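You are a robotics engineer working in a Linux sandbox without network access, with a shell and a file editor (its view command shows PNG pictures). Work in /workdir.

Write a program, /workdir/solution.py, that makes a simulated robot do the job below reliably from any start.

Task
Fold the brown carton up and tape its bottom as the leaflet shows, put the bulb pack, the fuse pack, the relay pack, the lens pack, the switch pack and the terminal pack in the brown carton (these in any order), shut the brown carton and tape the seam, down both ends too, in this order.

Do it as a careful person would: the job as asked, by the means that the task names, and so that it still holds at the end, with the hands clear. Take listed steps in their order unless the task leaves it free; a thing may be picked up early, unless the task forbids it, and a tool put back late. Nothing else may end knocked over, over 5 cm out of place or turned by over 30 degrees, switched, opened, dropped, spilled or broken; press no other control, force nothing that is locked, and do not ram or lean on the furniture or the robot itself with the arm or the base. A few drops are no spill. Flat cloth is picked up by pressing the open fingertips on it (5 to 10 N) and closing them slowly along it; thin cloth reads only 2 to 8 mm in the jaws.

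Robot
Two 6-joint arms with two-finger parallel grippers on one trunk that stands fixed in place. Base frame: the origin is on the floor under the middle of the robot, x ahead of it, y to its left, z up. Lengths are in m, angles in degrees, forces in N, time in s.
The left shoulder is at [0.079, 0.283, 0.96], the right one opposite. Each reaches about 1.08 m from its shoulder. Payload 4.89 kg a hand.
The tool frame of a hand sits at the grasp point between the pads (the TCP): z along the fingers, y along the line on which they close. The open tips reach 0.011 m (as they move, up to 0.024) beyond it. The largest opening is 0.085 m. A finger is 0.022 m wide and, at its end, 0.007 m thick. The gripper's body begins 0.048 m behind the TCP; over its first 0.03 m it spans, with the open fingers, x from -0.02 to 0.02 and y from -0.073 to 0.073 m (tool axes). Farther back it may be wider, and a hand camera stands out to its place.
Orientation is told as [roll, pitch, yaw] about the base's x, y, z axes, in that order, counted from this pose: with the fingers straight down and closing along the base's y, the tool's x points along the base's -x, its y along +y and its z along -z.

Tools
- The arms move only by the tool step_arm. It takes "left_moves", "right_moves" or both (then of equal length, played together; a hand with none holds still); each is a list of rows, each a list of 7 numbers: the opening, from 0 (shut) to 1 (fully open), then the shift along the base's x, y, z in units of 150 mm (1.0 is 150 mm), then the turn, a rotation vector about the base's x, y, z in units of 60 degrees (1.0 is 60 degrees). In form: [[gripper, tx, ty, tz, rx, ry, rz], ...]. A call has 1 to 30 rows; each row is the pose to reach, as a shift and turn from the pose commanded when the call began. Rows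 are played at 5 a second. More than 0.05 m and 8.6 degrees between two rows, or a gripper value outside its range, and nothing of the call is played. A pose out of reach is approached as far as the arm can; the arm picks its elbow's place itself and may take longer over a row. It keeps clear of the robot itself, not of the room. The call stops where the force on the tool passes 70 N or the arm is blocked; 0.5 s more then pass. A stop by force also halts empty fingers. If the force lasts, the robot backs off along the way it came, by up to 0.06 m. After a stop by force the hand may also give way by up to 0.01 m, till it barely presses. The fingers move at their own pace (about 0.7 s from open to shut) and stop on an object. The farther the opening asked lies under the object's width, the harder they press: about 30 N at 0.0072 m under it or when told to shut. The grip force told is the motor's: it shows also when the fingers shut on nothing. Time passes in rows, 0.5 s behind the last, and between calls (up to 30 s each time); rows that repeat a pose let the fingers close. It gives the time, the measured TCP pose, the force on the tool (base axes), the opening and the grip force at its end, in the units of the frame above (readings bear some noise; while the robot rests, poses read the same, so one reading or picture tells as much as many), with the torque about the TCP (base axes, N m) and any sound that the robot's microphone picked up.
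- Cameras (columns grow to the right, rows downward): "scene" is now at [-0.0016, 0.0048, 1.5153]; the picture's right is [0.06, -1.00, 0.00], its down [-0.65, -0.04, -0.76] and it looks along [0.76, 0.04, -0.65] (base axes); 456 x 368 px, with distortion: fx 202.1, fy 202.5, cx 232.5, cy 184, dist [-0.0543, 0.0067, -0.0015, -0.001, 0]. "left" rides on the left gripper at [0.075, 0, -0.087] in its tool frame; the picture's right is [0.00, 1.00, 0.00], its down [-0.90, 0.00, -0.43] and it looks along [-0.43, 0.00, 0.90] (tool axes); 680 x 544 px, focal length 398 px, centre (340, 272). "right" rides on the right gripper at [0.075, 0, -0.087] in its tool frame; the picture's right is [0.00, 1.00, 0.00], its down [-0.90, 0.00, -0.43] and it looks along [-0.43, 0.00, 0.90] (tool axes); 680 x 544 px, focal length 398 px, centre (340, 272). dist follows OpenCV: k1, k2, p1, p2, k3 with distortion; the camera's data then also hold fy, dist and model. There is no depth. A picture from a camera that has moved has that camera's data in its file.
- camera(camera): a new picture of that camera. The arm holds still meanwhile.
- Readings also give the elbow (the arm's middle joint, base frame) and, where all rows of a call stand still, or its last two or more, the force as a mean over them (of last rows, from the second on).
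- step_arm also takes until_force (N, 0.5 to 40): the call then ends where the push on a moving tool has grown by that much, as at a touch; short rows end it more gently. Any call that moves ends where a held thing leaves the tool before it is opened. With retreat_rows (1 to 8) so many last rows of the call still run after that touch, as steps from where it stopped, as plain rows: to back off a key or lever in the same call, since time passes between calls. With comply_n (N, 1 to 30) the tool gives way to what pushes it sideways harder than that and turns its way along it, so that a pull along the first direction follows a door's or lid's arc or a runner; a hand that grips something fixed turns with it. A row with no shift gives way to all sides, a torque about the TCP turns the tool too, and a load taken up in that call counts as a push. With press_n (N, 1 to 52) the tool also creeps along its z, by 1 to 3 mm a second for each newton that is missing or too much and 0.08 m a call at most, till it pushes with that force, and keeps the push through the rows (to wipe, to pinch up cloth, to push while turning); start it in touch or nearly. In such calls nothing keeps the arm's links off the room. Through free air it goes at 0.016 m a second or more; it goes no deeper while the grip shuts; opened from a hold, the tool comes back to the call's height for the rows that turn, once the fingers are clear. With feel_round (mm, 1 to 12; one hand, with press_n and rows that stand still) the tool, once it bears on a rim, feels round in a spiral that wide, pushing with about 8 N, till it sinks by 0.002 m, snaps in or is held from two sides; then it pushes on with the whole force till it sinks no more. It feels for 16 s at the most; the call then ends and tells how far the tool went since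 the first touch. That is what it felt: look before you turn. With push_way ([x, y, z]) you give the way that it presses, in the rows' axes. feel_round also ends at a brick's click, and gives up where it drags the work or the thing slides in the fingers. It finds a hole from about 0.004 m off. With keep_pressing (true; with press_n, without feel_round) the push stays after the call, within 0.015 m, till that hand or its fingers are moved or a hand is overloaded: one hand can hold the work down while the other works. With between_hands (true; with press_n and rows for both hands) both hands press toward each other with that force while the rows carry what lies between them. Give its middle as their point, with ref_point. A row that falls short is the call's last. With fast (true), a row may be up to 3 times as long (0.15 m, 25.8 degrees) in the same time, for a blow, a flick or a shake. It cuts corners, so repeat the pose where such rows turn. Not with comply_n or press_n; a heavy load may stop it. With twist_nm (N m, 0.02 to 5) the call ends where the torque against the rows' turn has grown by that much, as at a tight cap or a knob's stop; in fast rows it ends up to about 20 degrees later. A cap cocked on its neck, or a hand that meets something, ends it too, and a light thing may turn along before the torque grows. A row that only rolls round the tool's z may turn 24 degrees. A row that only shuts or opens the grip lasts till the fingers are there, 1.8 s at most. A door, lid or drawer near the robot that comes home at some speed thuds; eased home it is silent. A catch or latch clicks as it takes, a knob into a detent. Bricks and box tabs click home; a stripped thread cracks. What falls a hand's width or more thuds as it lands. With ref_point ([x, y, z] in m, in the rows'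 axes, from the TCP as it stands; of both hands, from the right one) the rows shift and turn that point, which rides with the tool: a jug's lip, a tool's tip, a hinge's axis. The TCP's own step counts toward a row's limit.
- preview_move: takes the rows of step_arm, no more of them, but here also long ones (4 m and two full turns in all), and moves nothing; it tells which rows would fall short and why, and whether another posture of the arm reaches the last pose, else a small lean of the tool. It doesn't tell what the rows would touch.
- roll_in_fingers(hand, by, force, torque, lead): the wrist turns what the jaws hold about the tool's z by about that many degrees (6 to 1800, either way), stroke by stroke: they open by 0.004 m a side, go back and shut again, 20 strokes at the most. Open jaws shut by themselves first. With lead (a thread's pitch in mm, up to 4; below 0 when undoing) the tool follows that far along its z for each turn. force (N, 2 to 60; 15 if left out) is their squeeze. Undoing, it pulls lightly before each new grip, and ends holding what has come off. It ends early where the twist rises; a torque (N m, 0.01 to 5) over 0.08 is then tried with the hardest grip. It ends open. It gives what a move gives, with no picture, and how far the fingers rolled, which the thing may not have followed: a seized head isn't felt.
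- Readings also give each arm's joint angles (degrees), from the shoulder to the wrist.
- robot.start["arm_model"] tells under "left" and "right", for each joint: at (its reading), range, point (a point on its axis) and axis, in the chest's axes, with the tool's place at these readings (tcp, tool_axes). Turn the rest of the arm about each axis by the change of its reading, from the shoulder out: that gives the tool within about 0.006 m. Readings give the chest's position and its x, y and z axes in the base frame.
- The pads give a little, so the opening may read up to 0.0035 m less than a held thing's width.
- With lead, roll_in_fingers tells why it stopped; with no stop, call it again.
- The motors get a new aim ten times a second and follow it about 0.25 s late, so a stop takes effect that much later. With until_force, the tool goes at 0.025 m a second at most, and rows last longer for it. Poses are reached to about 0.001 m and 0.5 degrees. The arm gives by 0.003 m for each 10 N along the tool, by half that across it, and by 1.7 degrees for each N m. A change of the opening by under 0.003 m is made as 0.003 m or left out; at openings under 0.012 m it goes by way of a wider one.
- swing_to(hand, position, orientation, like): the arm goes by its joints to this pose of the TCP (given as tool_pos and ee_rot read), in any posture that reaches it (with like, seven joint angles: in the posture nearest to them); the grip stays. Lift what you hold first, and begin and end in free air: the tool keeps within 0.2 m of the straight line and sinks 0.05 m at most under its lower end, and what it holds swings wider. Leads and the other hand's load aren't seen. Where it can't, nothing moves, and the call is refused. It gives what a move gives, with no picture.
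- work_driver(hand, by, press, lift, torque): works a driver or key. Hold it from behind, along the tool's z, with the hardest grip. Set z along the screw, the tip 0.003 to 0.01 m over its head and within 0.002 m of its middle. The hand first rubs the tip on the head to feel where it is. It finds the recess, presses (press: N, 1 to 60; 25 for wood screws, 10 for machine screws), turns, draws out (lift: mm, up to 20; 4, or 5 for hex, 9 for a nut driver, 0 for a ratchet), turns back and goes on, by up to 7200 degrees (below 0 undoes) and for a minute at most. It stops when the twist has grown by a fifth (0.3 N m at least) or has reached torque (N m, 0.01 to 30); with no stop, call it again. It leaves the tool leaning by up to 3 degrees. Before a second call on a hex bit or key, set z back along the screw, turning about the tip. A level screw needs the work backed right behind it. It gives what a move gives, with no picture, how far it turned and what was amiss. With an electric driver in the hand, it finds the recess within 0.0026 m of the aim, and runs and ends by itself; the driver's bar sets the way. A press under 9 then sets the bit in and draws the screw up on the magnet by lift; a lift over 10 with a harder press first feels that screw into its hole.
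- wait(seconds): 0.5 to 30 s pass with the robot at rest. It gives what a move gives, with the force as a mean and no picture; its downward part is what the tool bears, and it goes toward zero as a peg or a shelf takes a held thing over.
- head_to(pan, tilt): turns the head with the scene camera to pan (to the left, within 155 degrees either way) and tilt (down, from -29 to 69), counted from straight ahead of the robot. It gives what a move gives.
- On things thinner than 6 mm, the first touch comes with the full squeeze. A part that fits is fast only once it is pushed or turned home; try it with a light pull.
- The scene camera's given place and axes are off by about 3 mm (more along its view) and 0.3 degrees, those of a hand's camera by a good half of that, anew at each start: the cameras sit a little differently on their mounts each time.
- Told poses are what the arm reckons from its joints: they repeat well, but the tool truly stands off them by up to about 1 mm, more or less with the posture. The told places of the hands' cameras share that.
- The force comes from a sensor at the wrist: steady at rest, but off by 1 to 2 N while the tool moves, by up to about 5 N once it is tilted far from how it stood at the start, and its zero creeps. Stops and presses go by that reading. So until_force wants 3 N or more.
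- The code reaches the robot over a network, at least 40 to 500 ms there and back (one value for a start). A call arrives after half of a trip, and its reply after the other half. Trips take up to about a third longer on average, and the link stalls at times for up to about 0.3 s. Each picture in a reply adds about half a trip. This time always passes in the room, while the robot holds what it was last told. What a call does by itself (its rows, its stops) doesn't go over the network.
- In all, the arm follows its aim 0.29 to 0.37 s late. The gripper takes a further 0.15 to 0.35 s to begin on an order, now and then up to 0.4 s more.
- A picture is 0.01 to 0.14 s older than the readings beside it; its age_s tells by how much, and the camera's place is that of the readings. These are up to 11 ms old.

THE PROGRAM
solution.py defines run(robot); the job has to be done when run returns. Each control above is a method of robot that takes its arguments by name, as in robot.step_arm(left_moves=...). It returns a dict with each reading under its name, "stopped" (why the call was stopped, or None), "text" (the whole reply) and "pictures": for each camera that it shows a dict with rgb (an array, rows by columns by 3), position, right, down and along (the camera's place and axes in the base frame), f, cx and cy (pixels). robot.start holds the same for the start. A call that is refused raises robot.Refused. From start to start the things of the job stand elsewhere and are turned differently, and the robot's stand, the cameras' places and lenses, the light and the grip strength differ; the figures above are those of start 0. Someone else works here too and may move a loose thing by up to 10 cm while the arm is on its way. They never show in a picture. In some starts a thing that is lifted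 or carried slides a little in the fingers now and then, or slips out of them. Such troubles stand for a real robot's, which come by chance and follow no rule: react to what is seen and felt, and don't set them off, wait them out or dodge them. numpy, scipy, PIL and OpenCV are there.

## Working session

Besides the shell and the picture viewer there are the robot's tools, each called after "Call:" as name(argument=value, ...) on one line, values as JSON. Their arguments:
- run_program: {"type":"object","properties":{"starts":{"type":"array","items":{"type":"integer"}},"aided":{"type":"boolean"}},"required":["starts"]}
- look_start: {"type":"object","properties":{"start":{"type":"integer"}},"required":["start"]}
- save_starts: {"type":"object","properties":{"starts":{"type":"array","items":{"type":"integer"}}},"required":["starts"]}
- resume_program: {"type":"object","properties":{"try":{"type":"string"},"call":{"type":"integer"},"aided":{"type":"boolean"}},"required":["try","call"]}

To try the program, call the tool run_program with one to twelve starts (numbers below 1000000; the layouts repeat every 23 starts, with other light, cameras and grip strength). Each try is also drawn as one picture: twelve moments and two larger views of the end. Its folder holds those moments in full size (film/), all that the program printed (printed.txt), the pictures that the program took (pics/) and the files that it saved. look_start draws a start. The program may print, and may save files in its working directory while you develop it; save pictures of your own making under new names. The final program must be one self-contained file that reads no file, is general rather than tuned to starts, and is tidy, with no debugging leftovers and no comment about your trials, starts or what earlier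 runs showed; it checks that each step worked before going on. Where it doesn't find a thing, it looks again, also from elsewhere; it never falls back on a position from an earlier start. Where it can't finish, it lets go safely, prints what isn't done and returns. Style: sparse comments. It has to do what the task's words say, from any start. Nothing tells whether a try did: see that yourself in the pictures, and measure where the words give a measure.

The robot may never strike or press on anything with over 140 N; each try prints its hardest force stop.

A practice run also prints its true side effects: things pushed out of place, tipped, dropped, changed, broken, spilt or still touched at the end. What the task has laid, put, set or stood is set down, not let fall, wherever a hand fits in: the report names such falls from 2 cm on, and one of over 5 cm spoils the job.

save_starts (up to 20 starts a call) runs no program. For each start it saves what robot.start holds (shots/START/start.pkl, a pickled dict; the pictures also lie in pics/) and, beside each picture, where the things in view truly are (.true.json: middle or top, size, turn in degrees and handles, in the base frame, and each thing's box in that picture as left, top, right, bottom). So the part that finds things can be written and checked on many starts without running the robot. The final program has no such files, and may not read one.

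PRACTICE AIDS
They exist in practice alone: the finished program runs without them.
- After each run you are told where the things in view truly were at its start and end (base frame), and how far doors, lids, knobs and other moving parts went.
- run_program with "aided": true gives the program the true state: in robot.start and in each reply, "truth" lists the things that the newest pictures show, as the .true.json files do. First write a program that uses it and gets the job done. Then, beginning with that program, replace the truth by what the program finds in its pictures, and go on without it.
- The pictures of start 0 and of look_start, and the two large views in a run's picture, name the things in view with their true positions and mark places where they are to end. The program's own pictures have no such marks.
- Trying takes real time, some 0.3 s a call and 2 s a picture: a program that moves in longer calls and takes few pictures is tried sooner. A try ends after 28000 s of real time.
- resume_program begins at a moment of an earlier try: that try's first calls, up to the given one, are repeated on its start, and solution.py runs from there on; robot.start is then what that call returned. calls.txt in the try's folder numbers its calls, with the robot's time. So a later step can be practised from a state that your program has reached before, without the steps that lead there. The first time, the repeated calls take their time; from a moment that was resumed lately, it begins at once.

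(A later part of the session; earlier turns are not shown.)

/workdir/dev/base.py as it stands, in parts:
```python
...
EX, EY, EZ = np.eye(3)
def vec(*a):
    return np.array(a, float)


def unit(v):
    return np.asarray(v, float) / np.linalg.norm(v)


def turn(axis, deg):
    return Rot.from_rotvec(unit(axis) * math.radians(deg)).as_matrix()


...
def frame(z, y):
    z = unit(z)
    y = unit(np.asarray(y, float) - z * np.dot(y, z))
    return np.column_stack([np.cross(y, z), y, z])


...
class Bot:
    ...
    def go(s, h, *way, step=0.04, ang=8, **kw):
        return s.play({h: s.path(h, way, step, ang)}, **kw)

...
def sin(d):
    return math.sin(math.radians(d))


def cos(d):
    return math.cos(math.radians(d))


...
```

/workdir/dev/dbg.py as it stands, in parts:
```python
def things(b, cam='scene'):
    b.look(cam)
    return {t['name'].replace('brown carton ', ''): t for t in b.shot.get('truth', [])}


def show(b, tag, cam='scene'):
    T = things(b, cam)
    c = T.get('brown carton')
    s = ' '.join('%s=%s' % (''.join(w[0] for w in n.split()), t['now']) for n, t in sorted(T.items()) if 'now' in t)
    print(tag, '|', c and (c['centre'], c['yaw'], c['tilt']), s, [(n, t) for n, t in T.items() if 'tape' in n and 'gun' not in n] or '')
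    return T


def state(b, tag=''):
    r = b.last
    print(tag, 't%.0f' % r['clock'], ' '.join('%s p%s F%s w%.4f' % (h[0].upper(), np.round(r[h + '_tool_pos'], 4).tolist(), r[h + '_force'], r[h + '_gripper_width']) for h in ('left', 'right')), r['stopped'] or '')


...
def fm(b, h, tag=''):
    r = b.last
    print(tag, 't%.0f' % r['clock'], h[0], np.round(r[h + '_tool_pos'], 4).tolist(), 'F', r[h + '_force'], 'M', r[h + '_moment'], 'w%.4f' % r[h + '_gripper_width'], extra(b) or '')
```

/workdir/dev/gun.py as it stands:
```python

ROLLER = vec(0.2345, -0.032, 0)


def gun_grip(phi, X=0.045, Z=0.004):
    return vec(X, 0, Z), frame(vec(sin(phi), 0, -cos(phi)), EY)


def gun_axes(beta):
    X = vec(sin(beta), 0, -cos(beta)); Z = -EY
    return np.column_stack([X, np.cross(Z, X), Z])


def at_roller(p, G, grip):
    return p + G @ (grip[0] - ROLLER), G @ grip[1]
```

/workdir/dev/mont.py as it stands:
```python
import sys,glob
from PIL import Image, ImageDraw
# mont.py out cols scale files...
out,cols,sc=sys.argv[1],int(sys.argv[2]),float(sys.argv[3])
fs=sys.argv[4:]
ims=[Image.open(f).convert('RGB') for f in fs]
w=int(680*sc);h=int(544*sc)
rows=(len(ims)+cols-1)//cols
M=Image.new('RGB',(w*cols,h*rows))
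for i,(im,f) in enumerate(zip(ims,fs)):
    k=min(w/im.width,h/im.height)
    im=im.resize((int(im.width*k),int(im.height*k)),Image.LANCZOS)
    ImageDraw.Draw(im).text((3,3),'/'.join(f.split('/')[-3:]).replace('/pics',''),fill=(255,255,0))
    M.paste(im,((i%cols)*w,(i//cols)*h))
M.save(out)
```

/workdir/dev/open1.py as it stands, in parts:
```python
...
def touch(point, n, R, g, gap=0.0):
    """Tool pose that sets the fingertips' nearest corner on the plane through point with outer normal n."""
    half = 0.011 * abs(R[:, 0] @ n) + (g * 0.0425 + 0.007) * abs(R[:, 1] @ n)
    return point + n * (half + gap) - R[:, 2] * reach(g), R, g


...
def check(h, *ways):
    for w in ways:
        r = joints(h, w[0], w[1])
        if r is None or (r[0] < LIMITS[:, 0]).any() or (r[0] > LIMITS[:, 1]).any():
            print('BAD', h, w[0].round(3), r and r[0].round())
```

```bash
cd /workdir; d=$(ls -d runs/* | tail -1); cut -c1-220 $d/printed.txt | head -16; tail -3 $d/calls.txt
```

```text
[[-0.35  0.71  0.61]
 [ 0.35  0.71 -0.61]
 [-0.87 -0.   -0.5 ]]
before | ([0.725, -0.185, 0.844], -45.0, 90) bbf=-3.9 bw=92.7 fbf=-0.0 lbf=70.1 ltf=-0.5 lw=87.3 rbf=71.0 rw=87.3 
pinch t112 L p[0.7627, -0.0065, 0.9499] F[2.3, 0.8, 0.6] w0.0035 R p[0.7259, -0.1846, 1.0423] F[0.4, -0.1, 0.3] w0.0339 
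    | ([0.723, -0.187, 0.844], -45.0, 90) bbf=-1.1 btf=0.4 bw=92.3 fbf=-0.0 lbf=70.1 ltf=-0.5 lw=87.7 rbf=71.0 
hold t117 L p[0.7627, -0.0063, 0.9499] F[2.8, 1.0, 0.2] w0.0035 R p[0.762, -0.1476, 0.8998] F[-0.8, 0.3, 1.5] w0.0851 
    | ([0.724, -0.186, 0.844], -45.0, 90) bbf=-0.9 bw=92.5 fbf=-0.0 ftf=0.6 lbf=92.8 ltf=-0.5 lw=87.5 rbf=92.7 rw=87.5 
roll t119 l [0.7421, -0.0267, 0.944] F [2.7, 1.7, 1.7] M [-0.35, 0.33, -0.29] w0.0035 
    | ([0.724, -0.186, 0.844], -45.0, 90) bbf=28.2 bw=92.4 fbf=-0.0 ftf=0.1 lbf=93.5 ltf=-0.5 lw=87.6 rbf=93.3 rw=87.6 
roll t121 l [0.7265, -0.0426, 0.9228] F [2.6, 2.6, 1.0] M [-0.27, 0.27, -0.26] w0.0035 
    | ([0.723, -0.187, 0.844], -45.0, 90) bbf=58.4 bw=92.6 fbf=-0.0 ftf=0.6 lbf=93.2 ltf=-0.5 lw=87.4 rbf=93.0 rw=87.4 
ready | ([0.724, -0.187, 0.844], -45.0, 90) bbf=58.7 bw=92.6 fbf=-0.0 ftf=0.7 lbf=86.1 ltf=-0.5 lw=87.4 rbf=88.9 rw=87.4 
to 45 t128 L p[0.7274, -0.0401, 0.9221] F[3.3, 6.2, -0.3] w0.0035 R p[0.7777, -0.2043, 0.9599] F[-2.9, -4.8, 1.0] w0.0000 
    | ([0.734, -0.186, 0.844], -42.0, 90) bbf=59.4 bw=91.7 fbf=37.0 ftf=0.4 lbf=87.6 ltf=-0.5 lw=88.3 rbf=88.6 rw=88.3 
to 92 t131 L p[0.7262, -0.0433, 0.9225] F[2.0, -0.2, 0.5] w0.0035 R p[0.7831, -0.1974, 0.9274] F[0.3, 2.0, 7.9] w0.0000 
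95 146.7 s step_arm
96 146.8 s camera
97 147.0 s camera
```

```bash
cd /workdir; ls runs/022_start0/pics/*.png | wc -l; python3 dev/mont.py pics/m.png 3 0.7 $(ls runs/022_start0/pics/*.png | sed -n '1p;3p;5p;12p;17p;18p')
```

```text
18
```

View /workdir/pics/m.png

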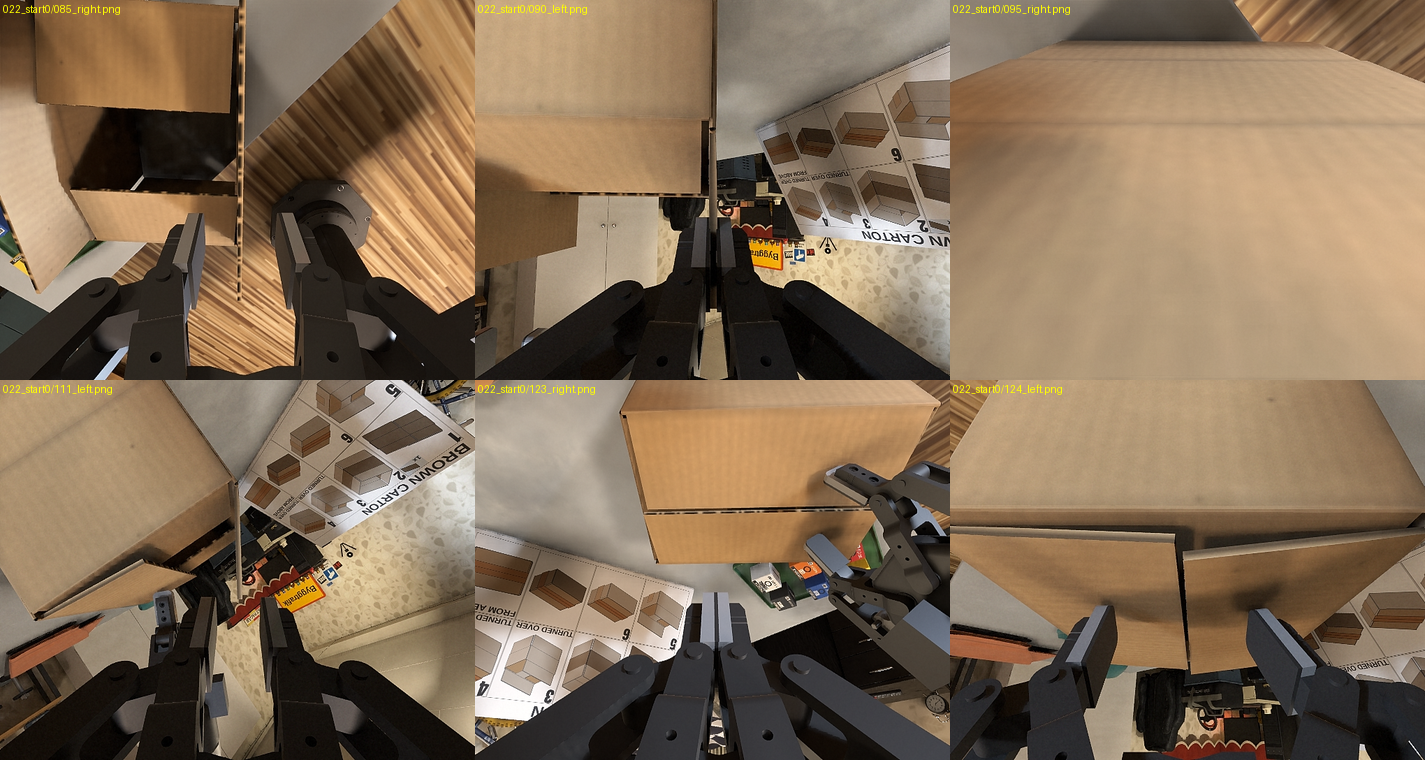

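```bash
cd /workdir/dev; cat > e21.py <<'E'

def run(robot):
    b = Bot(robot)
    b.grip['left'] = 0.8
    b.go('left', (b.cmd['left'][0] - EZ * 0.010,), step=0.004); state(b, 'press'); show(b, 'press', 'right')
    o = vec(0.789, -0.44, 0.749)
    grip = gun_grip(35)
    p, R = o + grip[0], grip[1]
    b.go('right', (vec(0.75, -0.42, 1.0), R, 0.6), (p - R[:, 2] * 0.12, R, 0.6), (p, R, 0.6))
    b.go('right', (None, None, 0), (None,), (None,))
    b.go('right', (p + EZ * 0.01,), step=0.005)
    b.go('right', (p + EZ * 0.25,))
    T = things(b, 'right'); print(T.get('red tape gun'))
    grip = gun_grip(45.5, 0.0413, 0.0013)
    C = vec(0.7845, -0.1345, 0.8956)
    Y = turn(EZ, -44); e = Y @ EX
    W = lambda s, dz, be: at_roller(C + e * s + EZ * dz, Y @ gun_axes(be), grip)
    b.go('right', W(0.2, 0.05, 0), W(0.15, -0.05, -15)); fm(b, 'right', 'ready')
    T = show(b, 'ready', 'left'); print(T.get('red tape gun'))
    show(b, 'ready', 'right')
E
./mk open1.py gun.py e21.py
```

```text
(no output)
```

Call:
resume_program(try="022_start0", call=97, aided=true)

```text
start 0: the program ran to its end; ended at 163 s after 10 calls; force stops 0; side effects: post carton back bottom is still touched; post carton front bottom is still touched; post gun is still touched; picture: runs/023_start0/film.png
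truly, at the start (base frame, m): brown carton middle [0.843, -0.094, 0.722], turned -97.0 degrees; bulb pack middle [0.807, 0.234, 0.742], turned -99.0 degrees; brown carton inside top [0.802, -0.089, 0.798], turned -97.0 degrees; fuse pack middle [0.79, 0.15, 0.742], turned -104.0 degrees; relay pack middle [0.885, 0.219, 0.742], turned -100.0 degrees; lens pack middle [0.869, 0.135, 0.742], turned -97.0 degrees; switch pack middle [0.964, 0.204, 0.742], turned -103.0 degrees; terminal pack middle [0.947, 0.12, 0.742], turned -101.0 degrees; brown carton back bottom flap middle [0.74, -0.232, 0.731], turned to 0.0 degrees (shut 90.0, open 0.0); brown carton right bottom flap middle [0.74, -0.263, 0.724], turned to -0.0 degrees (shut 90.0, open 0.0); brown carton front bottom flap middle [0.758, -0.083, 0.722], turned to 0.0 degrees (shut 90.0, open 0.0); brown carton left bottom flap middle [0.765, -0.054, 0.728], turned to 0.0 degrees (shut 90.0, open 0.0); brown carton back wall middle [0.826, -0.242, 0.731], turned to 178.0 degrees (shut 90.0, open 0.0); green packing tray middle [0.877, 0.177, 0.726], turned -101.0 degrees; brown carton left wall middle [0.847, -0.064, 0.728], turned to 2.0 degrees (shut 90.0, open 0.0); brown carton back top flap middle [0.911, -0.253, 0.731], turned to 0.0 degrees (shut 90.0, open 0.0)
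truly, at the end (base frame, m): brown carton middle [0.733, -0.186, 0.844], turned -44.0 degrees; bulb pack middle [0.807, 0.234, 0.742], turned -99.0 degrees; brown carton inside top [0.785, -0.131, 0.886], turned -44.0 degrees; fuse pack middle [0.79, 0.15, 0.742], turned -104.0 degrees; relay pack middle [0.885, 0.219, 0.742], turned -100.0 degrees; lens pack middle [0.869, 0.135, 0.742], turned -97.0 degrees; switch pack middle [0.964, 0.204, 0.742], turned -103.0 degrees; terminal pack middle [0.947, 0.12, 0.742], turned -101.0 degrees; brown carton left bottom flap middle [0.736, -0.085, 0.888], turned to 90.0 degrees (shut 90.0, open 0.0); brown carton front bottom flap middle [0.759, -0.159, 0.892], turned to 90.3 degrees (shut 90.0, open 0.0); brown carton back bottom flap middle [0.815, -0.105, 0.892], turned to 90.3 degrees (shut 90.0, open 0.0); red tape gun middle [0.952, -0.299, 0.97], turned 151.0 degrees; brown carton left wall middle [0.71, -0.058, 0.844], turned to 88.4 degrees (shut 90.0, open 0.0); brown carton back wall middle [0.841, -0.078, 0.844], turned to 91.6 degrees (shut 90.0, open 0.0); brown carton right bottom flap middle [0.837, -0.179, 0.888], turned to 90.0 degrees (shut 90.0, open 0.0); brown carton left top flap middle [0.709, -0.058, 0.761], turned to -0.5 degrees (shut 90.0, open 0.0)
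truly, parts that move: brown carton back bottom flap turns from 90 (shut) to 0 (open) degrees: 0 at the start, -3.9 to 90.3 on the way, 90.3 at the end; brown carton right bottom flap turns from 90 (shut) to 0 (open) degrees: -0 at the start, -0 to 93.3 on the way, 90 at the end; brown carton front bottom flap turns from 90 (shut) to 0 (open) degrees: 0 at the start, 0 to 90.3 on the way, 90.3 at the end; brown carton left bottom flap turns from 90 (shut) to 0 (open) degrees: 0 at the start, 0 to 93.5 on the way, 90 at the end; brown carton back wall turns from 90 (shut) to 0 (open) degrees: 178 at the start, 90.4 to 178 on the way, 91.6 at the end; brown carton left wall turns from 90 (shut) to 0 (open) degrees: 2 at the start, 2 to 89.6 on the way, 88.4 at the end; brown carton back top flap turns from 90 (shut) to 0 (open) degrees: 0 at the start, 0 to 0.5 on the way, 0.5 at the end; brown carton right wall turns from 90 (shut) to 0 (open) degrees: 89.6 at the start, 87.3 to 89.6 on the way, 88.6 at the end
press t148 L p[0.7461, -0.0943, 0.9123] F[2.0, -1.3, 18.4] w0.0707 R p[0.7824, -0.1972, 1.0432] F[-0.8, 0.0, -3.2] w0.0000 
press | ([0.731, -0.188, 0.844], -44.0, 90) bbf=88.1 bw=91.4 fbf=90.3 lbf=90.0 ltf=-0.5 lw=88.6 rbf=90.0 rw=88.6 
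{'name': 'red tape gun', 'centre': [0.884, -0.423, 0.995], 'size': [0.307, 0.125, 0.058], 'yaw': 0.0, 'tilt': 5, 'foot_top_z': [0.952, 1.039], 'handles': [[0.791, -0.44, 1.004]]}
ready t163 r [0.9498, -0.2957, 1.0242] F [-1.5, -0.1, -7.5] M [0.3, -0.33, -0.11] w0.0221 
ready | ([0.733, -0.186, 0.844], -44.0, 90) bbf=90.3 bw=91.6 fbf=90.3 lbf=90.0 ltf=-0.5 lw=88.4 rbf=90.0 
{'name': 'red tape gun', 'centre': [0.952, -0.299, 0.97], 'size': [0.307, 0.125, 0.058], 'yaw': 151.0, 'tilt': 86, 'foot_top_z': [0.804, 1.136], 'handles': [[0.962, -0.299, 1.064]]}
ready | ([0.733, -0.186, 0.844], -44.0, 90) bbf=90.3 bw=91.6 fbf=90.3 lbf=90.0 ltf=-0.5 lw=88.4 rbf=90.0
```

```bash
cd /workdir; d=$(ls -d runs/* | tail -1);  tail -2 $d/calls.txt; python3 dev/mont.py pics/m.png 2 0.9 $(ls $d/pics/*.png | tail -2) $(ls $d/film/* | tail -2)
```

```text
106 163.2 s camera
107 163.3 s camera
```

View /workdir/pics/m.png

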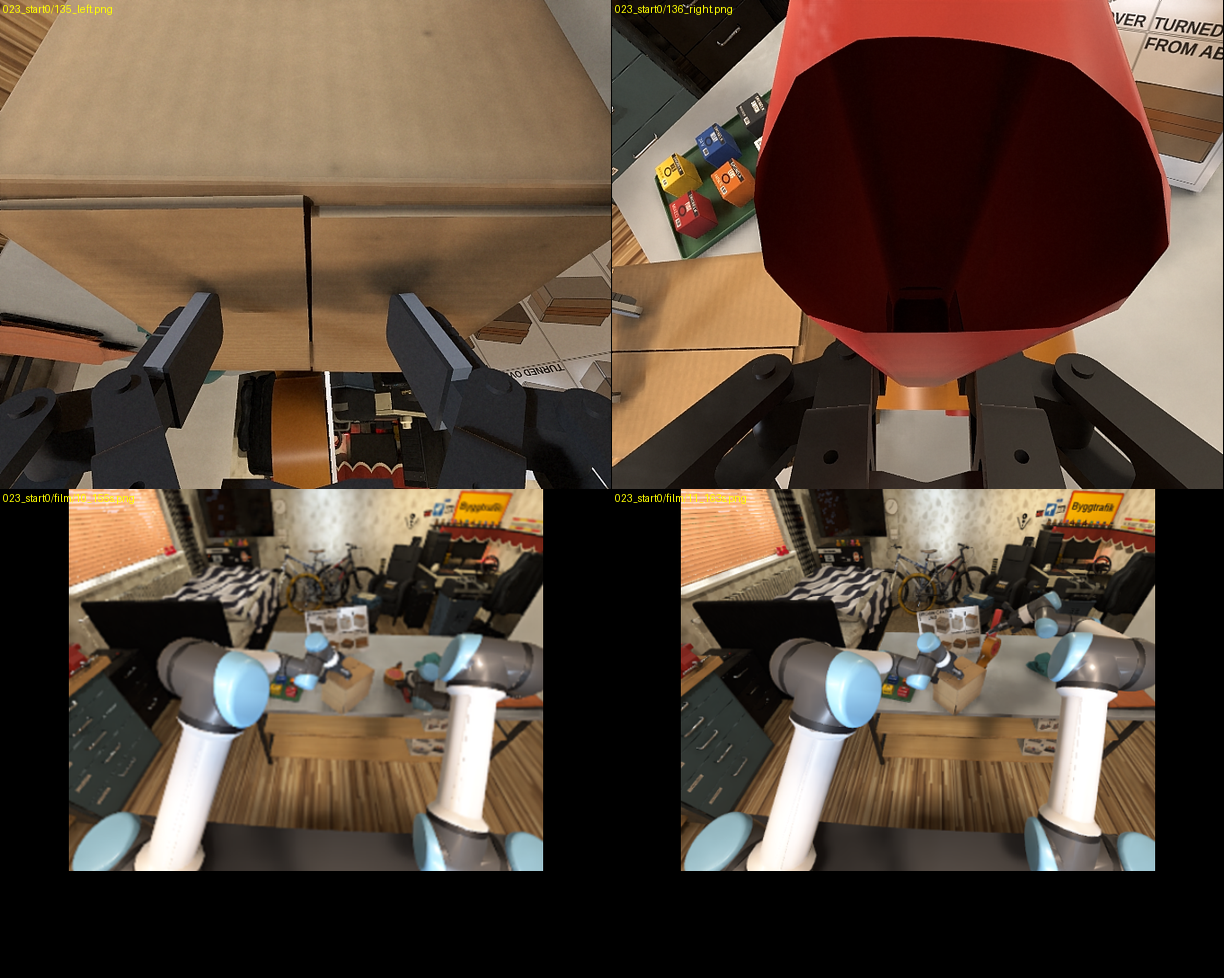

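```bash
cd /workdir/dev; cat > e22.py <<'E'

def run(robot):
    b = Bot(robot)
    b.grip['right'] = 0
    grip = gun_grip(41.3, 0.043, 0.002)
    C = vec(0.787, -0.132, 0.8956)
    Y = turn(EZ, -44); e = Y @ EX
    W = lambda s, dz, be: at_roller(C + e * s + EZ * dz, Y @ gun_axes(be), grip)
    def rep(tag):
        fm(b, 'right', tag); print('    L', b.last['left_force'])
        T = show(b, '   ', 'left'); g = T.get('red tape gun'); print('   ', g and (g['centre'], g['yaw'], g['tilt']))
    b.go('right', W(0.135, -0.05, -15)); rep('near')
    b.go('right', W(0.117, -0.05, -15), step=0.003); rep('touch')
    b.go('right', W(0.114, -0.05, -15), step=0.003); rep('press')
    b.go('right', W(0.114, -0.025, -15), step=0.004); rep('up')
    b.go('right', W(0.114, -0.002, -15), step=0.004); rep('rim')
    b.go('right', *[W(0.106 + 0.009 * cos(t), -0.002 + 0.009 * sin(t), -15 + t / 6) for t in (20, 45, 70, 90)], step=0.004); rep('corner')
    b.go('right', W(0.08, 0.007, 0), step=0.005); rep('top')
    b.go('right', W(0.04, 0.007, 0), step=0.005); rep('top')
E
./mk open1.py gun.py e22.py
```

```text
(no output)
```

Call:
resume_program(try="023_start0", call=107, aided=true)

```text
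start 0: the program ran to its end; ended at 182 s after 16 calls; force stops 0; side effects: post carton back bottom is still touched; post carton front bottom is still touched; post gun is still touched; picture: runs/024_start0/film.png
truly, at the start (base frame, m): brown carton middle [0.843, -0.094, 0.722], turned -97.0 degrees; bulb pack middle [0.807, 0.234, 0.742], turned -99.0 degrees; brown carton inside top [0.802, -0.089, 0.798], turned -97.0 degrees; fuse pack middle [0.79, 0.15, 0.742], turned -104.0 degrees; relay pack middle [0.885, 0.219, 0.742], turned -100.0 degrees; lens pack middle [0.869, 0.135, 0.742], turned -97.0 degrees; switch pack middle [0.964, 0.204, 0.742], turned -103.0 degrees; terminal pack middle [0.947, 0.12, 0.742], turned -101.0 degrees; brown carton back bottom flap middle [0.74, -0.232, 0.731], turned to 0.0 degrees (shut 90.0, open 0.0); brown carton right bottom flap middle [0.74, -0.263, 0.724], turned to -0.0 degrees (shut 90.0, open 0.0); brown carton front bottom flap middle [0.758, -0.083, 0.722], turned to 0.0 degrees (shut 90.0, open 0.0); brown carton left bottom flap middle [0.765, -0.054, 0.728], turned to 0.0 degrees (shut 90.0, open 0.0); brown carton back wall middle [0.826, -0.242, 0.731], turned to 178.0 degrees (shut 90.0, open 0.0); green packing tray middle [0.877, 0.177, 0.726], turned -101.0 degrees; brown carton left wall middle [0.847, -0.064, 0.728], turned to 2.0 degrees (shut 90.0, open 0.0); brown carton back top flap middle [0.911, -0.253, 0.731], turned to 0.0 degrees (shut 90.0, open 0.0)
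truly, at the end (base frame, m): brown carton middle [0.733, -0.186, 0.844], turned -43.0 degrees; bulb pack middle [0.807, 0.234, 0.742], turned -99.0 degrees; brown carton inside top [0.786, -0.13, 0.886], turned -43.0 degrees; fuse pack middle [0.79, 0.15, 0.742], turned -104.0 degrees; relay pack middle [0.885, 0.219, 0.742], turned -100.0 degrees; lens pack middle [0.869, 0.135, 0.742], turned -97.0 degrees; brown carton left bottom flap middle [0.737, -0.085, 0.888], turned to 90.0 degrees (shut 90.0, open 0.0); brown carton front bottom flap middle [0.759, -0.158, 0.892], turned to 90.3 degrees (shut 90.0, open 0.0); brown carton back bottom flap middle [0.816, -0.105, 0.892], turned to 90.3 degrees (shut 90.0, open 0.0); red tape gun middle [0.851, -0.193, 1.047], turned 143.0 degrees; brown carton left wall middle [0.71, -0.058, 0.844], turned to 88.2 degrees (shut 90.0, open 0.0); brown carton back wall middle [0.842, -0.077, 0.844], turned to 91.8 degrees (shut 90.0, open 0.0); brown carton right bottom flap middle [0.838, -0.178, 0.888], turned to 90.0 degrees (shut 90.0, open 0.0); brown carton left top flap middle [0.71, -0.058, 0.761], turned to -0.5 degrees (shut 90.0, open 0.0); brown carton right wall middle [0.865, -0.205, 0.844], turned to 88.2 degrees (shut 90.0, open 0.0); brown carton front top flap middle [0.734, -0.185, 0.758], turned to 1.4 degrees (shut 90.0, open 0.0)
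truly, parts that move: brown carton back bottom flap turns from 90 (shut) to 0 (open) degrees: 0 at the start, 0 to 90.3 on the way, 90.3 at the end; brown carton right bottom flap turns from 90 (shut) to 0 (open) degrees: -0 at the start, -0 to 90 on the way, 90 at the end; brown carton front bottom flap turns from 90 (shut) to 0 (open) degrees: 0 at the start, 0 to 90.3 on the way, 90.3 at the end; brown carton left bottom flap turns from 90 (shut) to 0 (open) degrees: 0 at the start, 0 to 90 on the way, 90 at the end; brown carton back wall turns from 90 (shut) to 0 (open) degrees: 178 at the start, 91.4 to 178 on the way, 91.8 at the end; brown carton left wall turns from 90 (shut) to 0 (open) degrees: 2 at the start, 2 to 88.6 on the way, 88.2 at the end; brown carton back top flap turns from 90 (shut) to 0 (open) degrees: 0 at the start, 0 to 0 on the way, 0 at the end; brown carton left top flap turns from 90 (shut) to 0 (open) degrees: -0.5 at the start, -0.5 to -0.5 on the way, -0.5 at the end
near t164 r [0.9405, -0.2835, 1.0228] F [-1.3, -0.2, -7.3] M [0.3, -0.32, -0.09] w0.0221 
    L [2.0, -1.1, 16.8]
    | ([0.733, -0.186, 0.844], -44.0, 90) bbf=90.3 bw=91.6 fbf=90.3 lbf=90.0 ltf=-0.5 lw=88.4 rbf=90.0 
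    ([0.945, -0.284, 0.969], 137.0, 90)
touch t167 r [0.9284, -0.2719, 1.023] F [0.4, -2.8, -6.9] M [-0.08, -0.67, -0.13] w0.0221 
    L [1.9, -0.9, 17.1]
    | ([0.733, -0.186, 0.844], -44.0, 90) bbf=90.3 bw=91.7 fbf=90.3 lbf=90.0 ltf=-0.5 lw=88.3 rbf=90.0 
    ([0.934, -0.273, 0.969], 135.0, 90)
press t168 r [0.926, -0.27, 1.0231] F [2.2, -4.3, -7.1] M [-0.21, -0.94, -0.12] w0.0221 
    L [1.7, -0.5, 17.1]
    | ([0.733, -0.186, 0.844], -43.0, 90) bbf=90.3 bw=91.7 fbf=90.3 lbf=90.0 ltf=-0.5 lw=88.3 rbf=90.0 
    ([0.932, -0.271, 0.969], 135.0, 90)
up t170 r [0.9261, -0.2699, 1.0478] F [1.4, -3.6, -8.1] M [-0.18, -0.91, -0.15] w0.0221 ['heard: rip']
    L [0.5, 0.1, 17.1]
    | ([0.733, -0.186, 0.844], -43.0, 90) bbf=90.3 bw=91.8 fbf=90.3 lbf=90.0 ltf=-0.5 lw=88.2 rbf=90.0 
    ([0.932, -0.271, 0.994], 135.0, 90)
rim t172 r [0.9259, -0.2696, 1.0711] F [1.5, -3.2, -7.4] M [-0.22, -0.83, -0.16] w0.0221 ['heard: rip']
    L [0.8, 0.0, 16.9]
    | ([0.733, -0.186, 0.844], -43.0, 90) bbf=90.3 bw=91.8 fbf=90.3 lbf=90.0 ltf=-0.5 lw=88.2 rbf=90.0 
    ([0.932, -0.271, 1.017], 135.0, 90)
corner t177 r [0.8852, -0.231, 1.0965] F [1.0, -3.1, -4.2] M [-0.11, -0.83, -0.15] w0.0221 ['heard: rip']
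    L [2.0, -0.2, 17.1]
    | ([0.733, -0.186, 0.844], -43.0, 90) bbf=90.3 bw=91.8 fbf=90.3 lbf=90.0 ltf=-0.5 lw=88.2 rbf=90.0 
    ([0.901, -0.242, 1.045], -29.0, 90)
top t179 r [0.8652, -0.2111, 1.0981] F [-1.0, -1.6, -0.4] M [0.45, -0.35, -0.04] w0.0221 ['heard: rip']
    L [2.5, -0.5, 16.7]
    | ([0.733, -0.186, 0.844], -43.0, 90) bbf=90.3 bw=91.8 fbf=90.3 lbf=90.0 ltf=-0.5 lw=88.2 rbf=90.0 
    ([0.879, -0.221, 1.047], 145.0, 90)
top t182 r [0.8367, -0.1836, 1.0978] F [-0.9, -0.9, -0.6] M [0.4, -0.33, -0.07] w0.0221 ['heard: rip']
    L [2.3, -0.4, 16.5]
    | ([0.733, -0.186, 0.844], -43.0, 90) bbf=90.3 bw=91.8 fbf=90.3 lbf=90.0 ltf=-0.5 lw=88.2 rbf=90.0 
    ([0.851, -0.193, 1.047], 143.0, 90)
```

```bash
cd /workdir; d=$(ls -d runs/* | tail -1);  tail -1 $d/calls.txt; head -14 $d/printed.txt | cut -c1-160;  python3 dev/mont.py pics/m.png 2 0.9 $(ls $d/pics/*.png | tail -4)
```

```text
123 181.8 s camera
near t164 r [0.9405, -0.2835, 1.0228] F [-1.3, -0.2, -7.3] M [0.3, -0.32, -0.09] w0.0221 
    L [2.0, -1.1, 16.8]
    | ([0.733, -0.186, 0.844], -44.0, 90) bbf=90.3 bw=91.6 fbf=90.3 lbf=90.0 ltf=-0.5 lw=88.4 rbf=90.0 
    ([0.945, -0.284, 0.969], 137.0, 90)
touch t167 r [0.9284, -0.2719, 1.023] F [0.4, -2.8, -6.9] M [-0.08, -0.67, -0.13] w0.0221 
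    L [1.9, -0.9, 17.1]
    | ([0.733, -0.186, 0.844], -44.0, 90) bbf=90.3 bw=91.7 fbf=90.3 lbf=90.0 ltf=-0.5 lw=88.3 rbf=90.0 
    ([0.934, -0.273, 0.969], 135.0, 90)
press t168 r [0.926, -0.27, 1.0231] F [2.2, -4.3, -7.1] M [-0.21, -0.94, -0.12] w0.0221 
    L [1.7, -0.5, 17.1]
    | ([0.733, -0.186, 0.844], -43.0, 90) bbf=90.3 bw=91.7 fbf=90.3 lbf=90.0 ltf=-0.5 lw=88.3 rbf=90.0 
    ([0.932, -0.271, 0.969], 135.0, 90)
up t170 r [0.9261, -0.2699, 1.0478] F [1.4, -3.6, -8.1] M [-0.18, -0.91, -0.15] w0.0221 ['heard: rip']
    L [0.5, 0.1, 17.1]
```

View /workdir/pics/m.png

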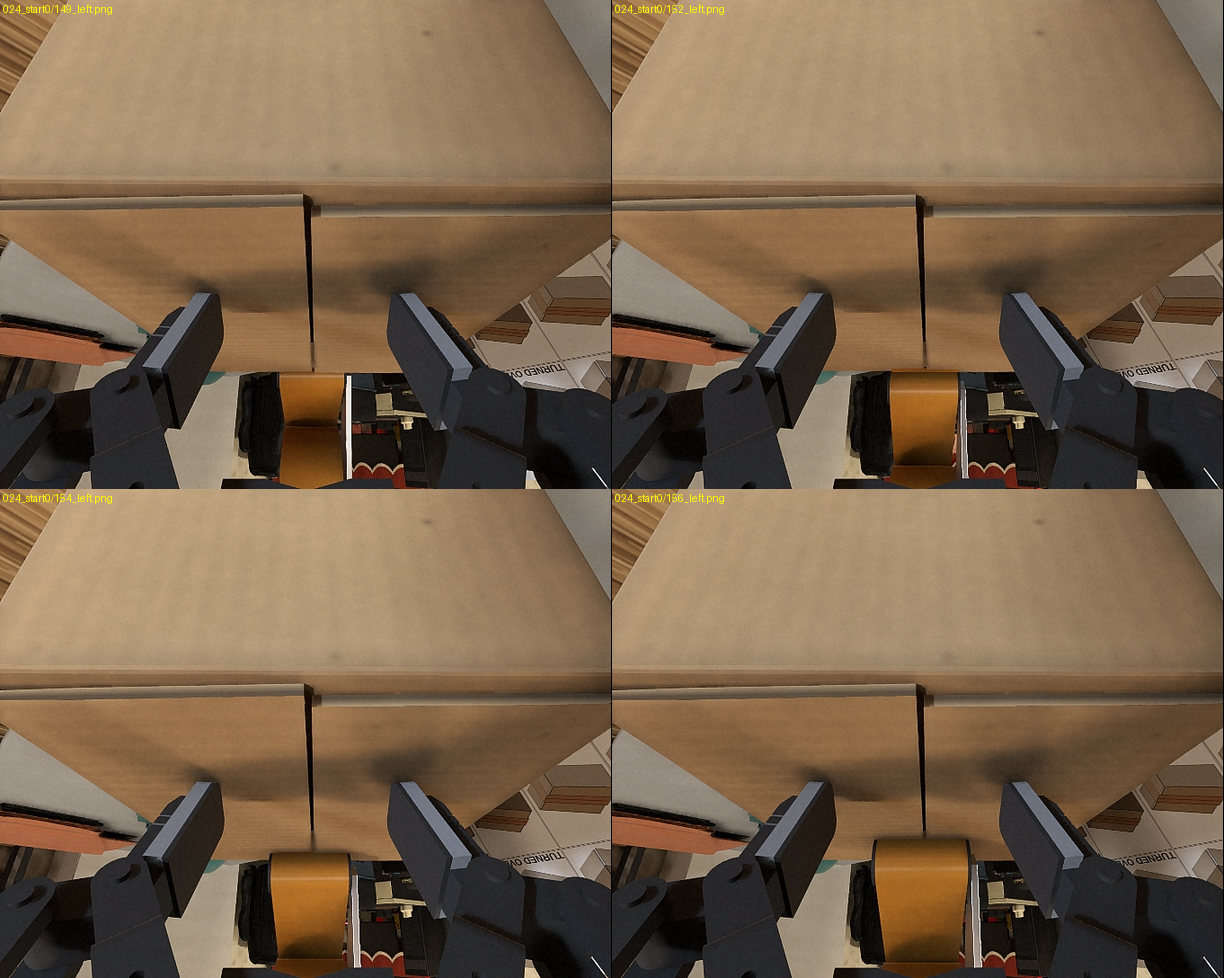

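```bash
cd /workdir/dev; cat > e23.py <<'E'

def run(robot):
    b = Bot(robot)
    b.grip['right'] = 0; b.grip['left'] = 0.8
    grip = gun_grip(41.3, 0.043, 0.002)
    C = vec(0.787, -0.132, 0.8956)
    Y = turn(EZ, -44); e = Y @ EX; f = Y @ EY
    W = lambda s, dz, be: at_roller(C + e * s + EZ * dz, Y @ gun_axes(be), grip)
    b.cmd['right'] = W(0.04, 0.007, 0)
    def rep(tag):
        fm(b, 'right', tag)
        T = show(b, '   ', 'left'); g = T.get('red tape gun')
    z = unit(e * 0.8 - f * 0.3 - EZ * 0.75)
    RL = frame(z, np.cross(z, -EZ))
    print(RL.round(2))
    b.go('left', (b.cmd['left'][0] + EZ * 0.03 - e * 0.02,)); rep('lifted')
    b.go('left', (C - e * 0.22 + f * 0.12 + EZ * 0.1, RL, 1)); rep('left off')
    b.go('right', W(-0.03, 0.007, 15), step=0.006); rep('top')
    b.go('right', W(-0.10, 0.007, 35), step=0.006); rep('top')
    b.go('right', *[W(-0.106 - 0.009 * sin(t), -0.002 + 0.009 * cos(t), 35 + t / 3) for t in (0, 20, 45, 70, 90)], step=0.004); rep('corner')
    b.go('right', W(-0.115, -0.025, 65), step=0.004); rep('down')
    b.go('right', W(-0.115, -0.05, 65), step=0.004); rep('down')
E
./mk open1.py gun.py e23.py
```

```text
(no output)
```

Call:
resume_program(try="024_start0", call=123, aided=true)

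```text
start 0: the program ran to its end; ended at 209 s after 15 calls; force stops 0; side effects: post gun is still touched; picture: runs/025_start0/film.png
truly, at the start (base frame, m): brown carton middle [0.843, -0.094, 0.722], turned -97.0 degrees; bulb pack middle [0.807, 0.234, 0.742], turned -99.0 degrees; brown carton inside top [0.802, -0.089, 0.798], turned -97.0 degrees; fuse pack middle [0.79, 0.15, 0.742], turned -104.0 degrees; relay pack middle [0.885, 0.219, 0.742], turned -100.0 degrees; lens pack middle [0.869, 0.135, 0.742], turned -97.0 degrees; switch pack middle [0.964, 0.204, 0.742], turned -103.0 degrees; terminal pack middle [0.947, 0.12, 0.742], turned -101.0 degrees; brown carton back bottom flap middle [0.74, -0.232, 0.731], turned to 0.0 degrees (shut 90.0, open 0.0); brown carton right bottom flap middle [0.74, -0.263, 0.724], turned to -0.0 degrees (shut 90.0, open 0.0); brown carton front bottom flap middle [0.758, -0.083, 0.722], turned to 0.0 degrees (shut 90.0, open 0.0); brown carton left bottom flap middle [0.765, -0.054, 0.728], turned to 0.0 degrees (shut 90.0, open 0.0); brown carton back wall middle [0.826, -0.242, 0.731], turned to 178.0 degrees (shut 90.0, open 0.0); green packing tray middle [0.877, 0.177, 0.726], turned -101.0 degrees; brown carton left wall middle [0.847, -0.064, 0.728], turned to 2.0 degrees (shut 90.0, open 0.0); brown carton back top flap middle [0.911, -0.253, 0.731], turned to 0.0 degrees (shut 90.0, open 0.0)
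truly, at the end (base frame, m): brown carton middle [0.731, -0.188, 0.844], turned -43.0 degrees; bulb pack middle [0.807, 0.234, 0.742], turned -99.0 degrees; brown carton inside top [0.784, -0.132, 0.886], turned -43.0 degrees; fuse pack middle [0.79, 0.15, 0.742], turned -104.0 degrees; relay pack middle [0.885, 0.219, 0.742], turned -100.0 degrees; lens pack middle [0.869, 0.135, 0.742], turned -97.0 degrees; switch pack middle [0.964, 0.204, 0.742], turned -103.0 degrees; terminal pack middle [0.947, 0.12, 0.742], turned -101.0 degrees; red tape gun middle [0.627, 0.022, 0.97], turned -50.0 degrees; brown carton left wall middle [0.708, -0.061, 0.844], turned to 88.2 degrees (shut 90.0, open 0.0); brown carton left bottom flap middle [0.735, -0.088, 0.888], turned to 90.0 degrees (shut 90.0, open 0.0); brown carton back bottom flap middle [0.814, -0.107, 0.892], turned to 90.3 degrees (shut 90.0, open 0.0); brown carton left top flap middle [0.708, -0.06, 0.762], turned to -0.5 degrees (shut 90.0, open 0.0); brown carton back wall middle [0.84, -0.079, 0.844], turned to 91.8 degrees (shut 90.0, open 0.0); brown carton front bottom flap middle [0.758, -0.16, 0.892], turned to 90.3 degrees (shut 90.0, open 0.0); green packing tray middle [0.877, 0.177, 0.726], turned -101.0 degrees
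truly, parts that move: brown carton back bottom flap turns from 90 (shut) to 0 (open) degrees: 0 at the start, 0 to 90.3 on the way, 90.3 at the end; brown carton right bottom flap turns from 90 (shut) to 0 (open) degrees: -0 at the start, -0 to 90 on the way, 90 at the end; brown carton front bottom flap turns from 90 (shut) to 0 (open) degrees: 0 at the start, 0 to 90.3 on the way, 90.3 at the end; brown carton left bottom flap turns from 90 (shut) to 0 (open) degrees: 0 at the start, 0 to 90 on the way, 90 at the end; brown carton back wall turns from 90 (shut) to 0 (open) degrees: 178 at the start, 91.6 to 178 on the way, 91.8 at the end; brown carton left wall turns from 90 (shut) to 0 (open) degrees: 2 at the start, 2 to 88.4 on the way, 88.2 at the end; brown carton back top flap turns from 90 (shut) to 0 (open) degrees: 0 at the start, 0 to 0 on the way, 0 at the end; brown carton left top flap turns from 90 (shut) to 0 (open) degrees: -0.5 at the start, -0.5 to -0.5 on the way, -0.5 at the end
[[-0.28  0.9   0.32]
 [ 0.6   0.43 -0.68]
 [-0.75 -0.   -0.66]]
LEFT TOOL stopped in row 1 (left hand): the held thing left the tool; the commanded pose is now the measured one
lifted t183 r [0.8367, -0.1834, 1.0976] F [-1.6, -0.7, -7.0] M [0.4, -0.36, -0.05] w0.0221 ['stopped in row 1 (left hand): the held thing left the tool; the commanded pose is now the measured one']
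    | ([0.732, -0.186, 0.844], -43.0, 90) bbf=90.3 bw=91.8 fbf=90.3 lbf=90.0 ltf=-0.5 lw=88.2 rbf=90.0 
left off t185 r [0.8373, -0.183, 1.0979] F [-1.9, -0.2, -8.3] M [0.38, -0.43, -0.11] w0.0221 
    | ([0.732, -0.187, 0.844], -43.0, 90) bbf=90.3 bw=91.8 fbf=90.3 lbf=90.0 lw=88.2 rbf=90.0 rw=88.2 
top t190 r [0.7508, -0.1005, 1.1] F [-1.1, -1.1, 0.3] M [0.16, -0.79, -0.06] w0.0221 ['heard: rip, rip, rip']
    | ([0.732, -0.187, 0.844], -43.0, 90) bbf=90.3 bw=91.8 fbf=90.3 lbf=90.0 ltf=-0.5 lw=88.2 rbf=90.0 
top t196 r [0.6534, -0.0067, 1.0799] F [-2.3, -1.4, -2.5] M [-0.08, -1.03, -0.03] w0.0221 ['heard: rip, rip, rip, rip']
    | ([0.729, -0.184, 0.846], -43.0, 90) bbf=90.3 bw=91.8 fbf=90.3 lbf=90.0 ltf=-0.5 lw=88.2 rbf=90.0 
corner t204 r [0.5871, 0.0573, 1.006] F [-2.5, -1.7, -0.2] M [-0.65, -1.53, 0.18] w0.0224 
    | ([0.727, -0.183, 0.847], -43.0, 90) bbf=90.3 bw=91.8 fbf=90.3 lbf=90.0 ltf=-0.5 lw=88.2 rbf=90.0 
down t207 r [0.587, 0.0574, 0.9836] F [-2.4, -0.2, 2.1] M [-0.94, -1.94, 0.33] w0.0259 
    | ([0.732, -0.188, 0.844], -43.0, 90) bbf=90.3 bw=91.8 fbf=90.3 lbf=90.0 ltf=-0.5 lw=88.2 
down t209 r [0.5873, 0.058, 0.9589] F [-1.9, -0.4, 2.0] M [-1.15, -1.94, 0.42] w0.0307 
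    | ([0.731, -0.188, 0.844], -43.0, 90) bbf=90.3 bw=91.8 fbf=90.3 lbf=90.0 ltf=-0.5 lw=88.2
```

```bash
cd /workdir; d=$(ls -d runs/* | tail -1);  tail -12 $d/calls.txt | tr '\n' ';';  python3 dev/mont.py pics/m.png 3 0.7 $(ls $d/pics/*.png | tail -6)
```

```text
127 185.4 s camera;128 190.4 s step_arm;129 190.6 s camera;130 196.0 s step_arm;131 196.1 s camera;132 203.0 s step_arm;133 204.5 s step_arm;134 204.7 s camera;135 206.7 s step_arm;136 206.8 s camera;137 209.1 s step_arm;138 209.2 s camera;
```

View /workdir/pics/m.png

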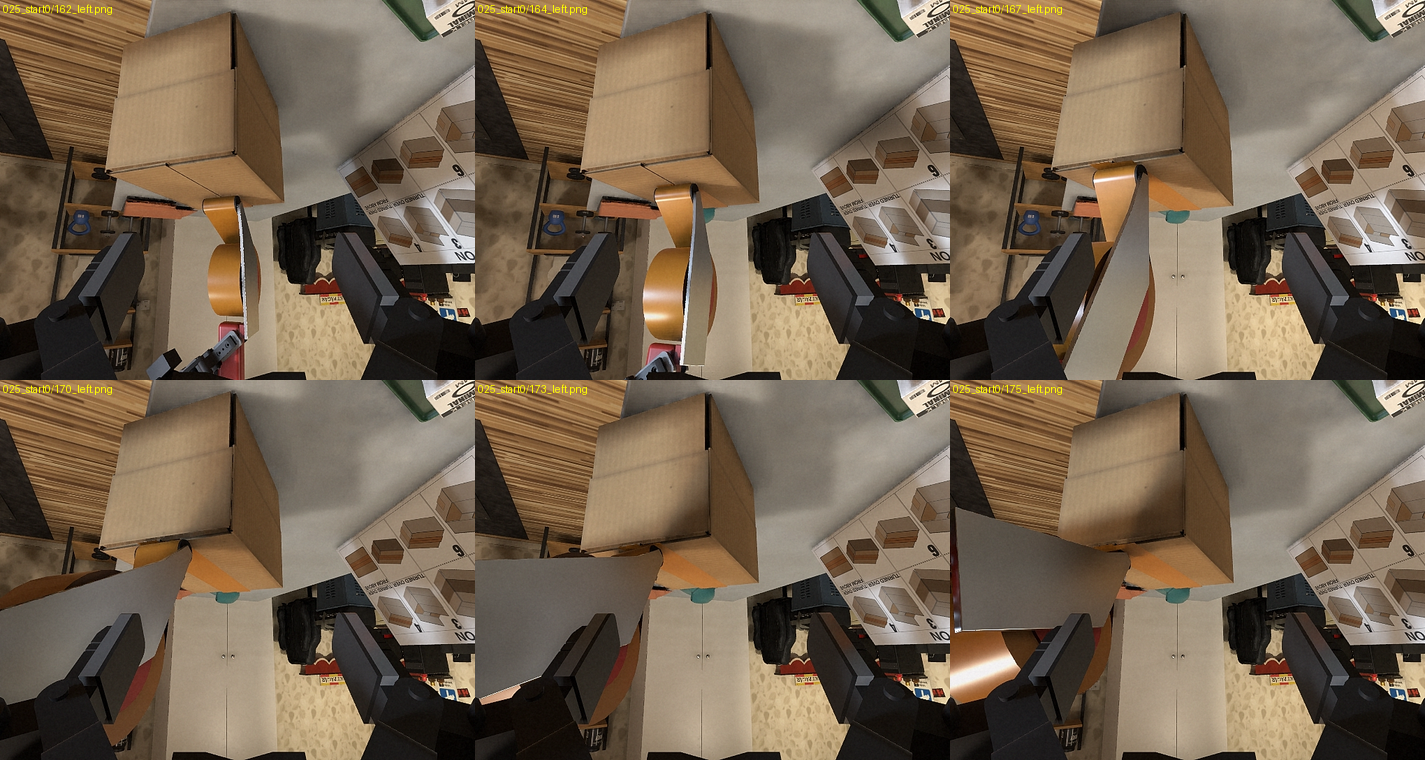

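```bash
cd /workdir/dev; cat > e24.py <<'E'

def run(robot):
    b = Bot(robot)
    b.grip['right'] = 0; b.grip['left'] = 0.8
    grip = gun_grip(41.3, 0.043, 0.002)
    C = vec(0.7855, -0.131, 0.8956)
    Y = turn(EZ, -44); e = Y @ EX; f = Y @ EY
    W = lambda s, dz, be: at_roller(C + e * s + EZ * dz, Y @ gun_axes(be), grip)
    def rep(tag):
        fm(b, 'right', tag); print('    L', b.last['left_force'])
        T = show(b, '   ', 'left'); g = T.get('red tape gun')
    z = unit(e * 0.45 - f * 0.45 - EZ * 0.77)
    RL = frame(z, np.cross(z, f))
    print(RL.round(2))
    L = lambda dz: touch(C + f * 0.06 + e * 0.0 + EZ * dz, EZ, RL, 0)
    check('left', L(0.04), L(0))
    b.go('left', (C - e * 0.07 + f * 0.06 + EZ * 0.06, RL, 0), L(0.03), L(-0.007)); rep('side hold')
    b.go('right', W(0.04, 0.008, 0), W(-0.03, 0.008, 15), step=0.006); rep('top')
    b.go('right', W(-0.10, 0.008, 35), step=0.006); rep('top')
    b.go('right', W(-0.112, 0.008, 40), W(-0.124, 0.002, 45), W(-0.126, -0.008, 50), step=0.004); rep('corner')
    b.go('right', W(-0.119, -0.01, 55), step=0.004); rep('in')
    b.go('right', W(-0.117, -0.03, 60), step=0.004); rep('down')
    b.go('right', W(-0.117, -0.05, 60), step=0.004); rep('down')
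    b.go('right', W(-0.117, -0.07, 60), step=0.004); rep('down')
    b.go('right', W(-0.13, -0.07, 60), step=0.004); rep('away')
    b.go('right', W(-0.17, -0.07, 60), step=0.008); rep('away')
    z = unit(e * 0.3 - f * 0.8 - EZ * 0.5)
    RL = frame(z, np.cross(z, -EZ))
    b.go('left', L(0.05), (C - e * 0.18 + f * 0.16 + EZ * 0.03, RL, 1)); rep('look')
E
./mk open1.py gun.py e24.py
```

```text
(no output)
```

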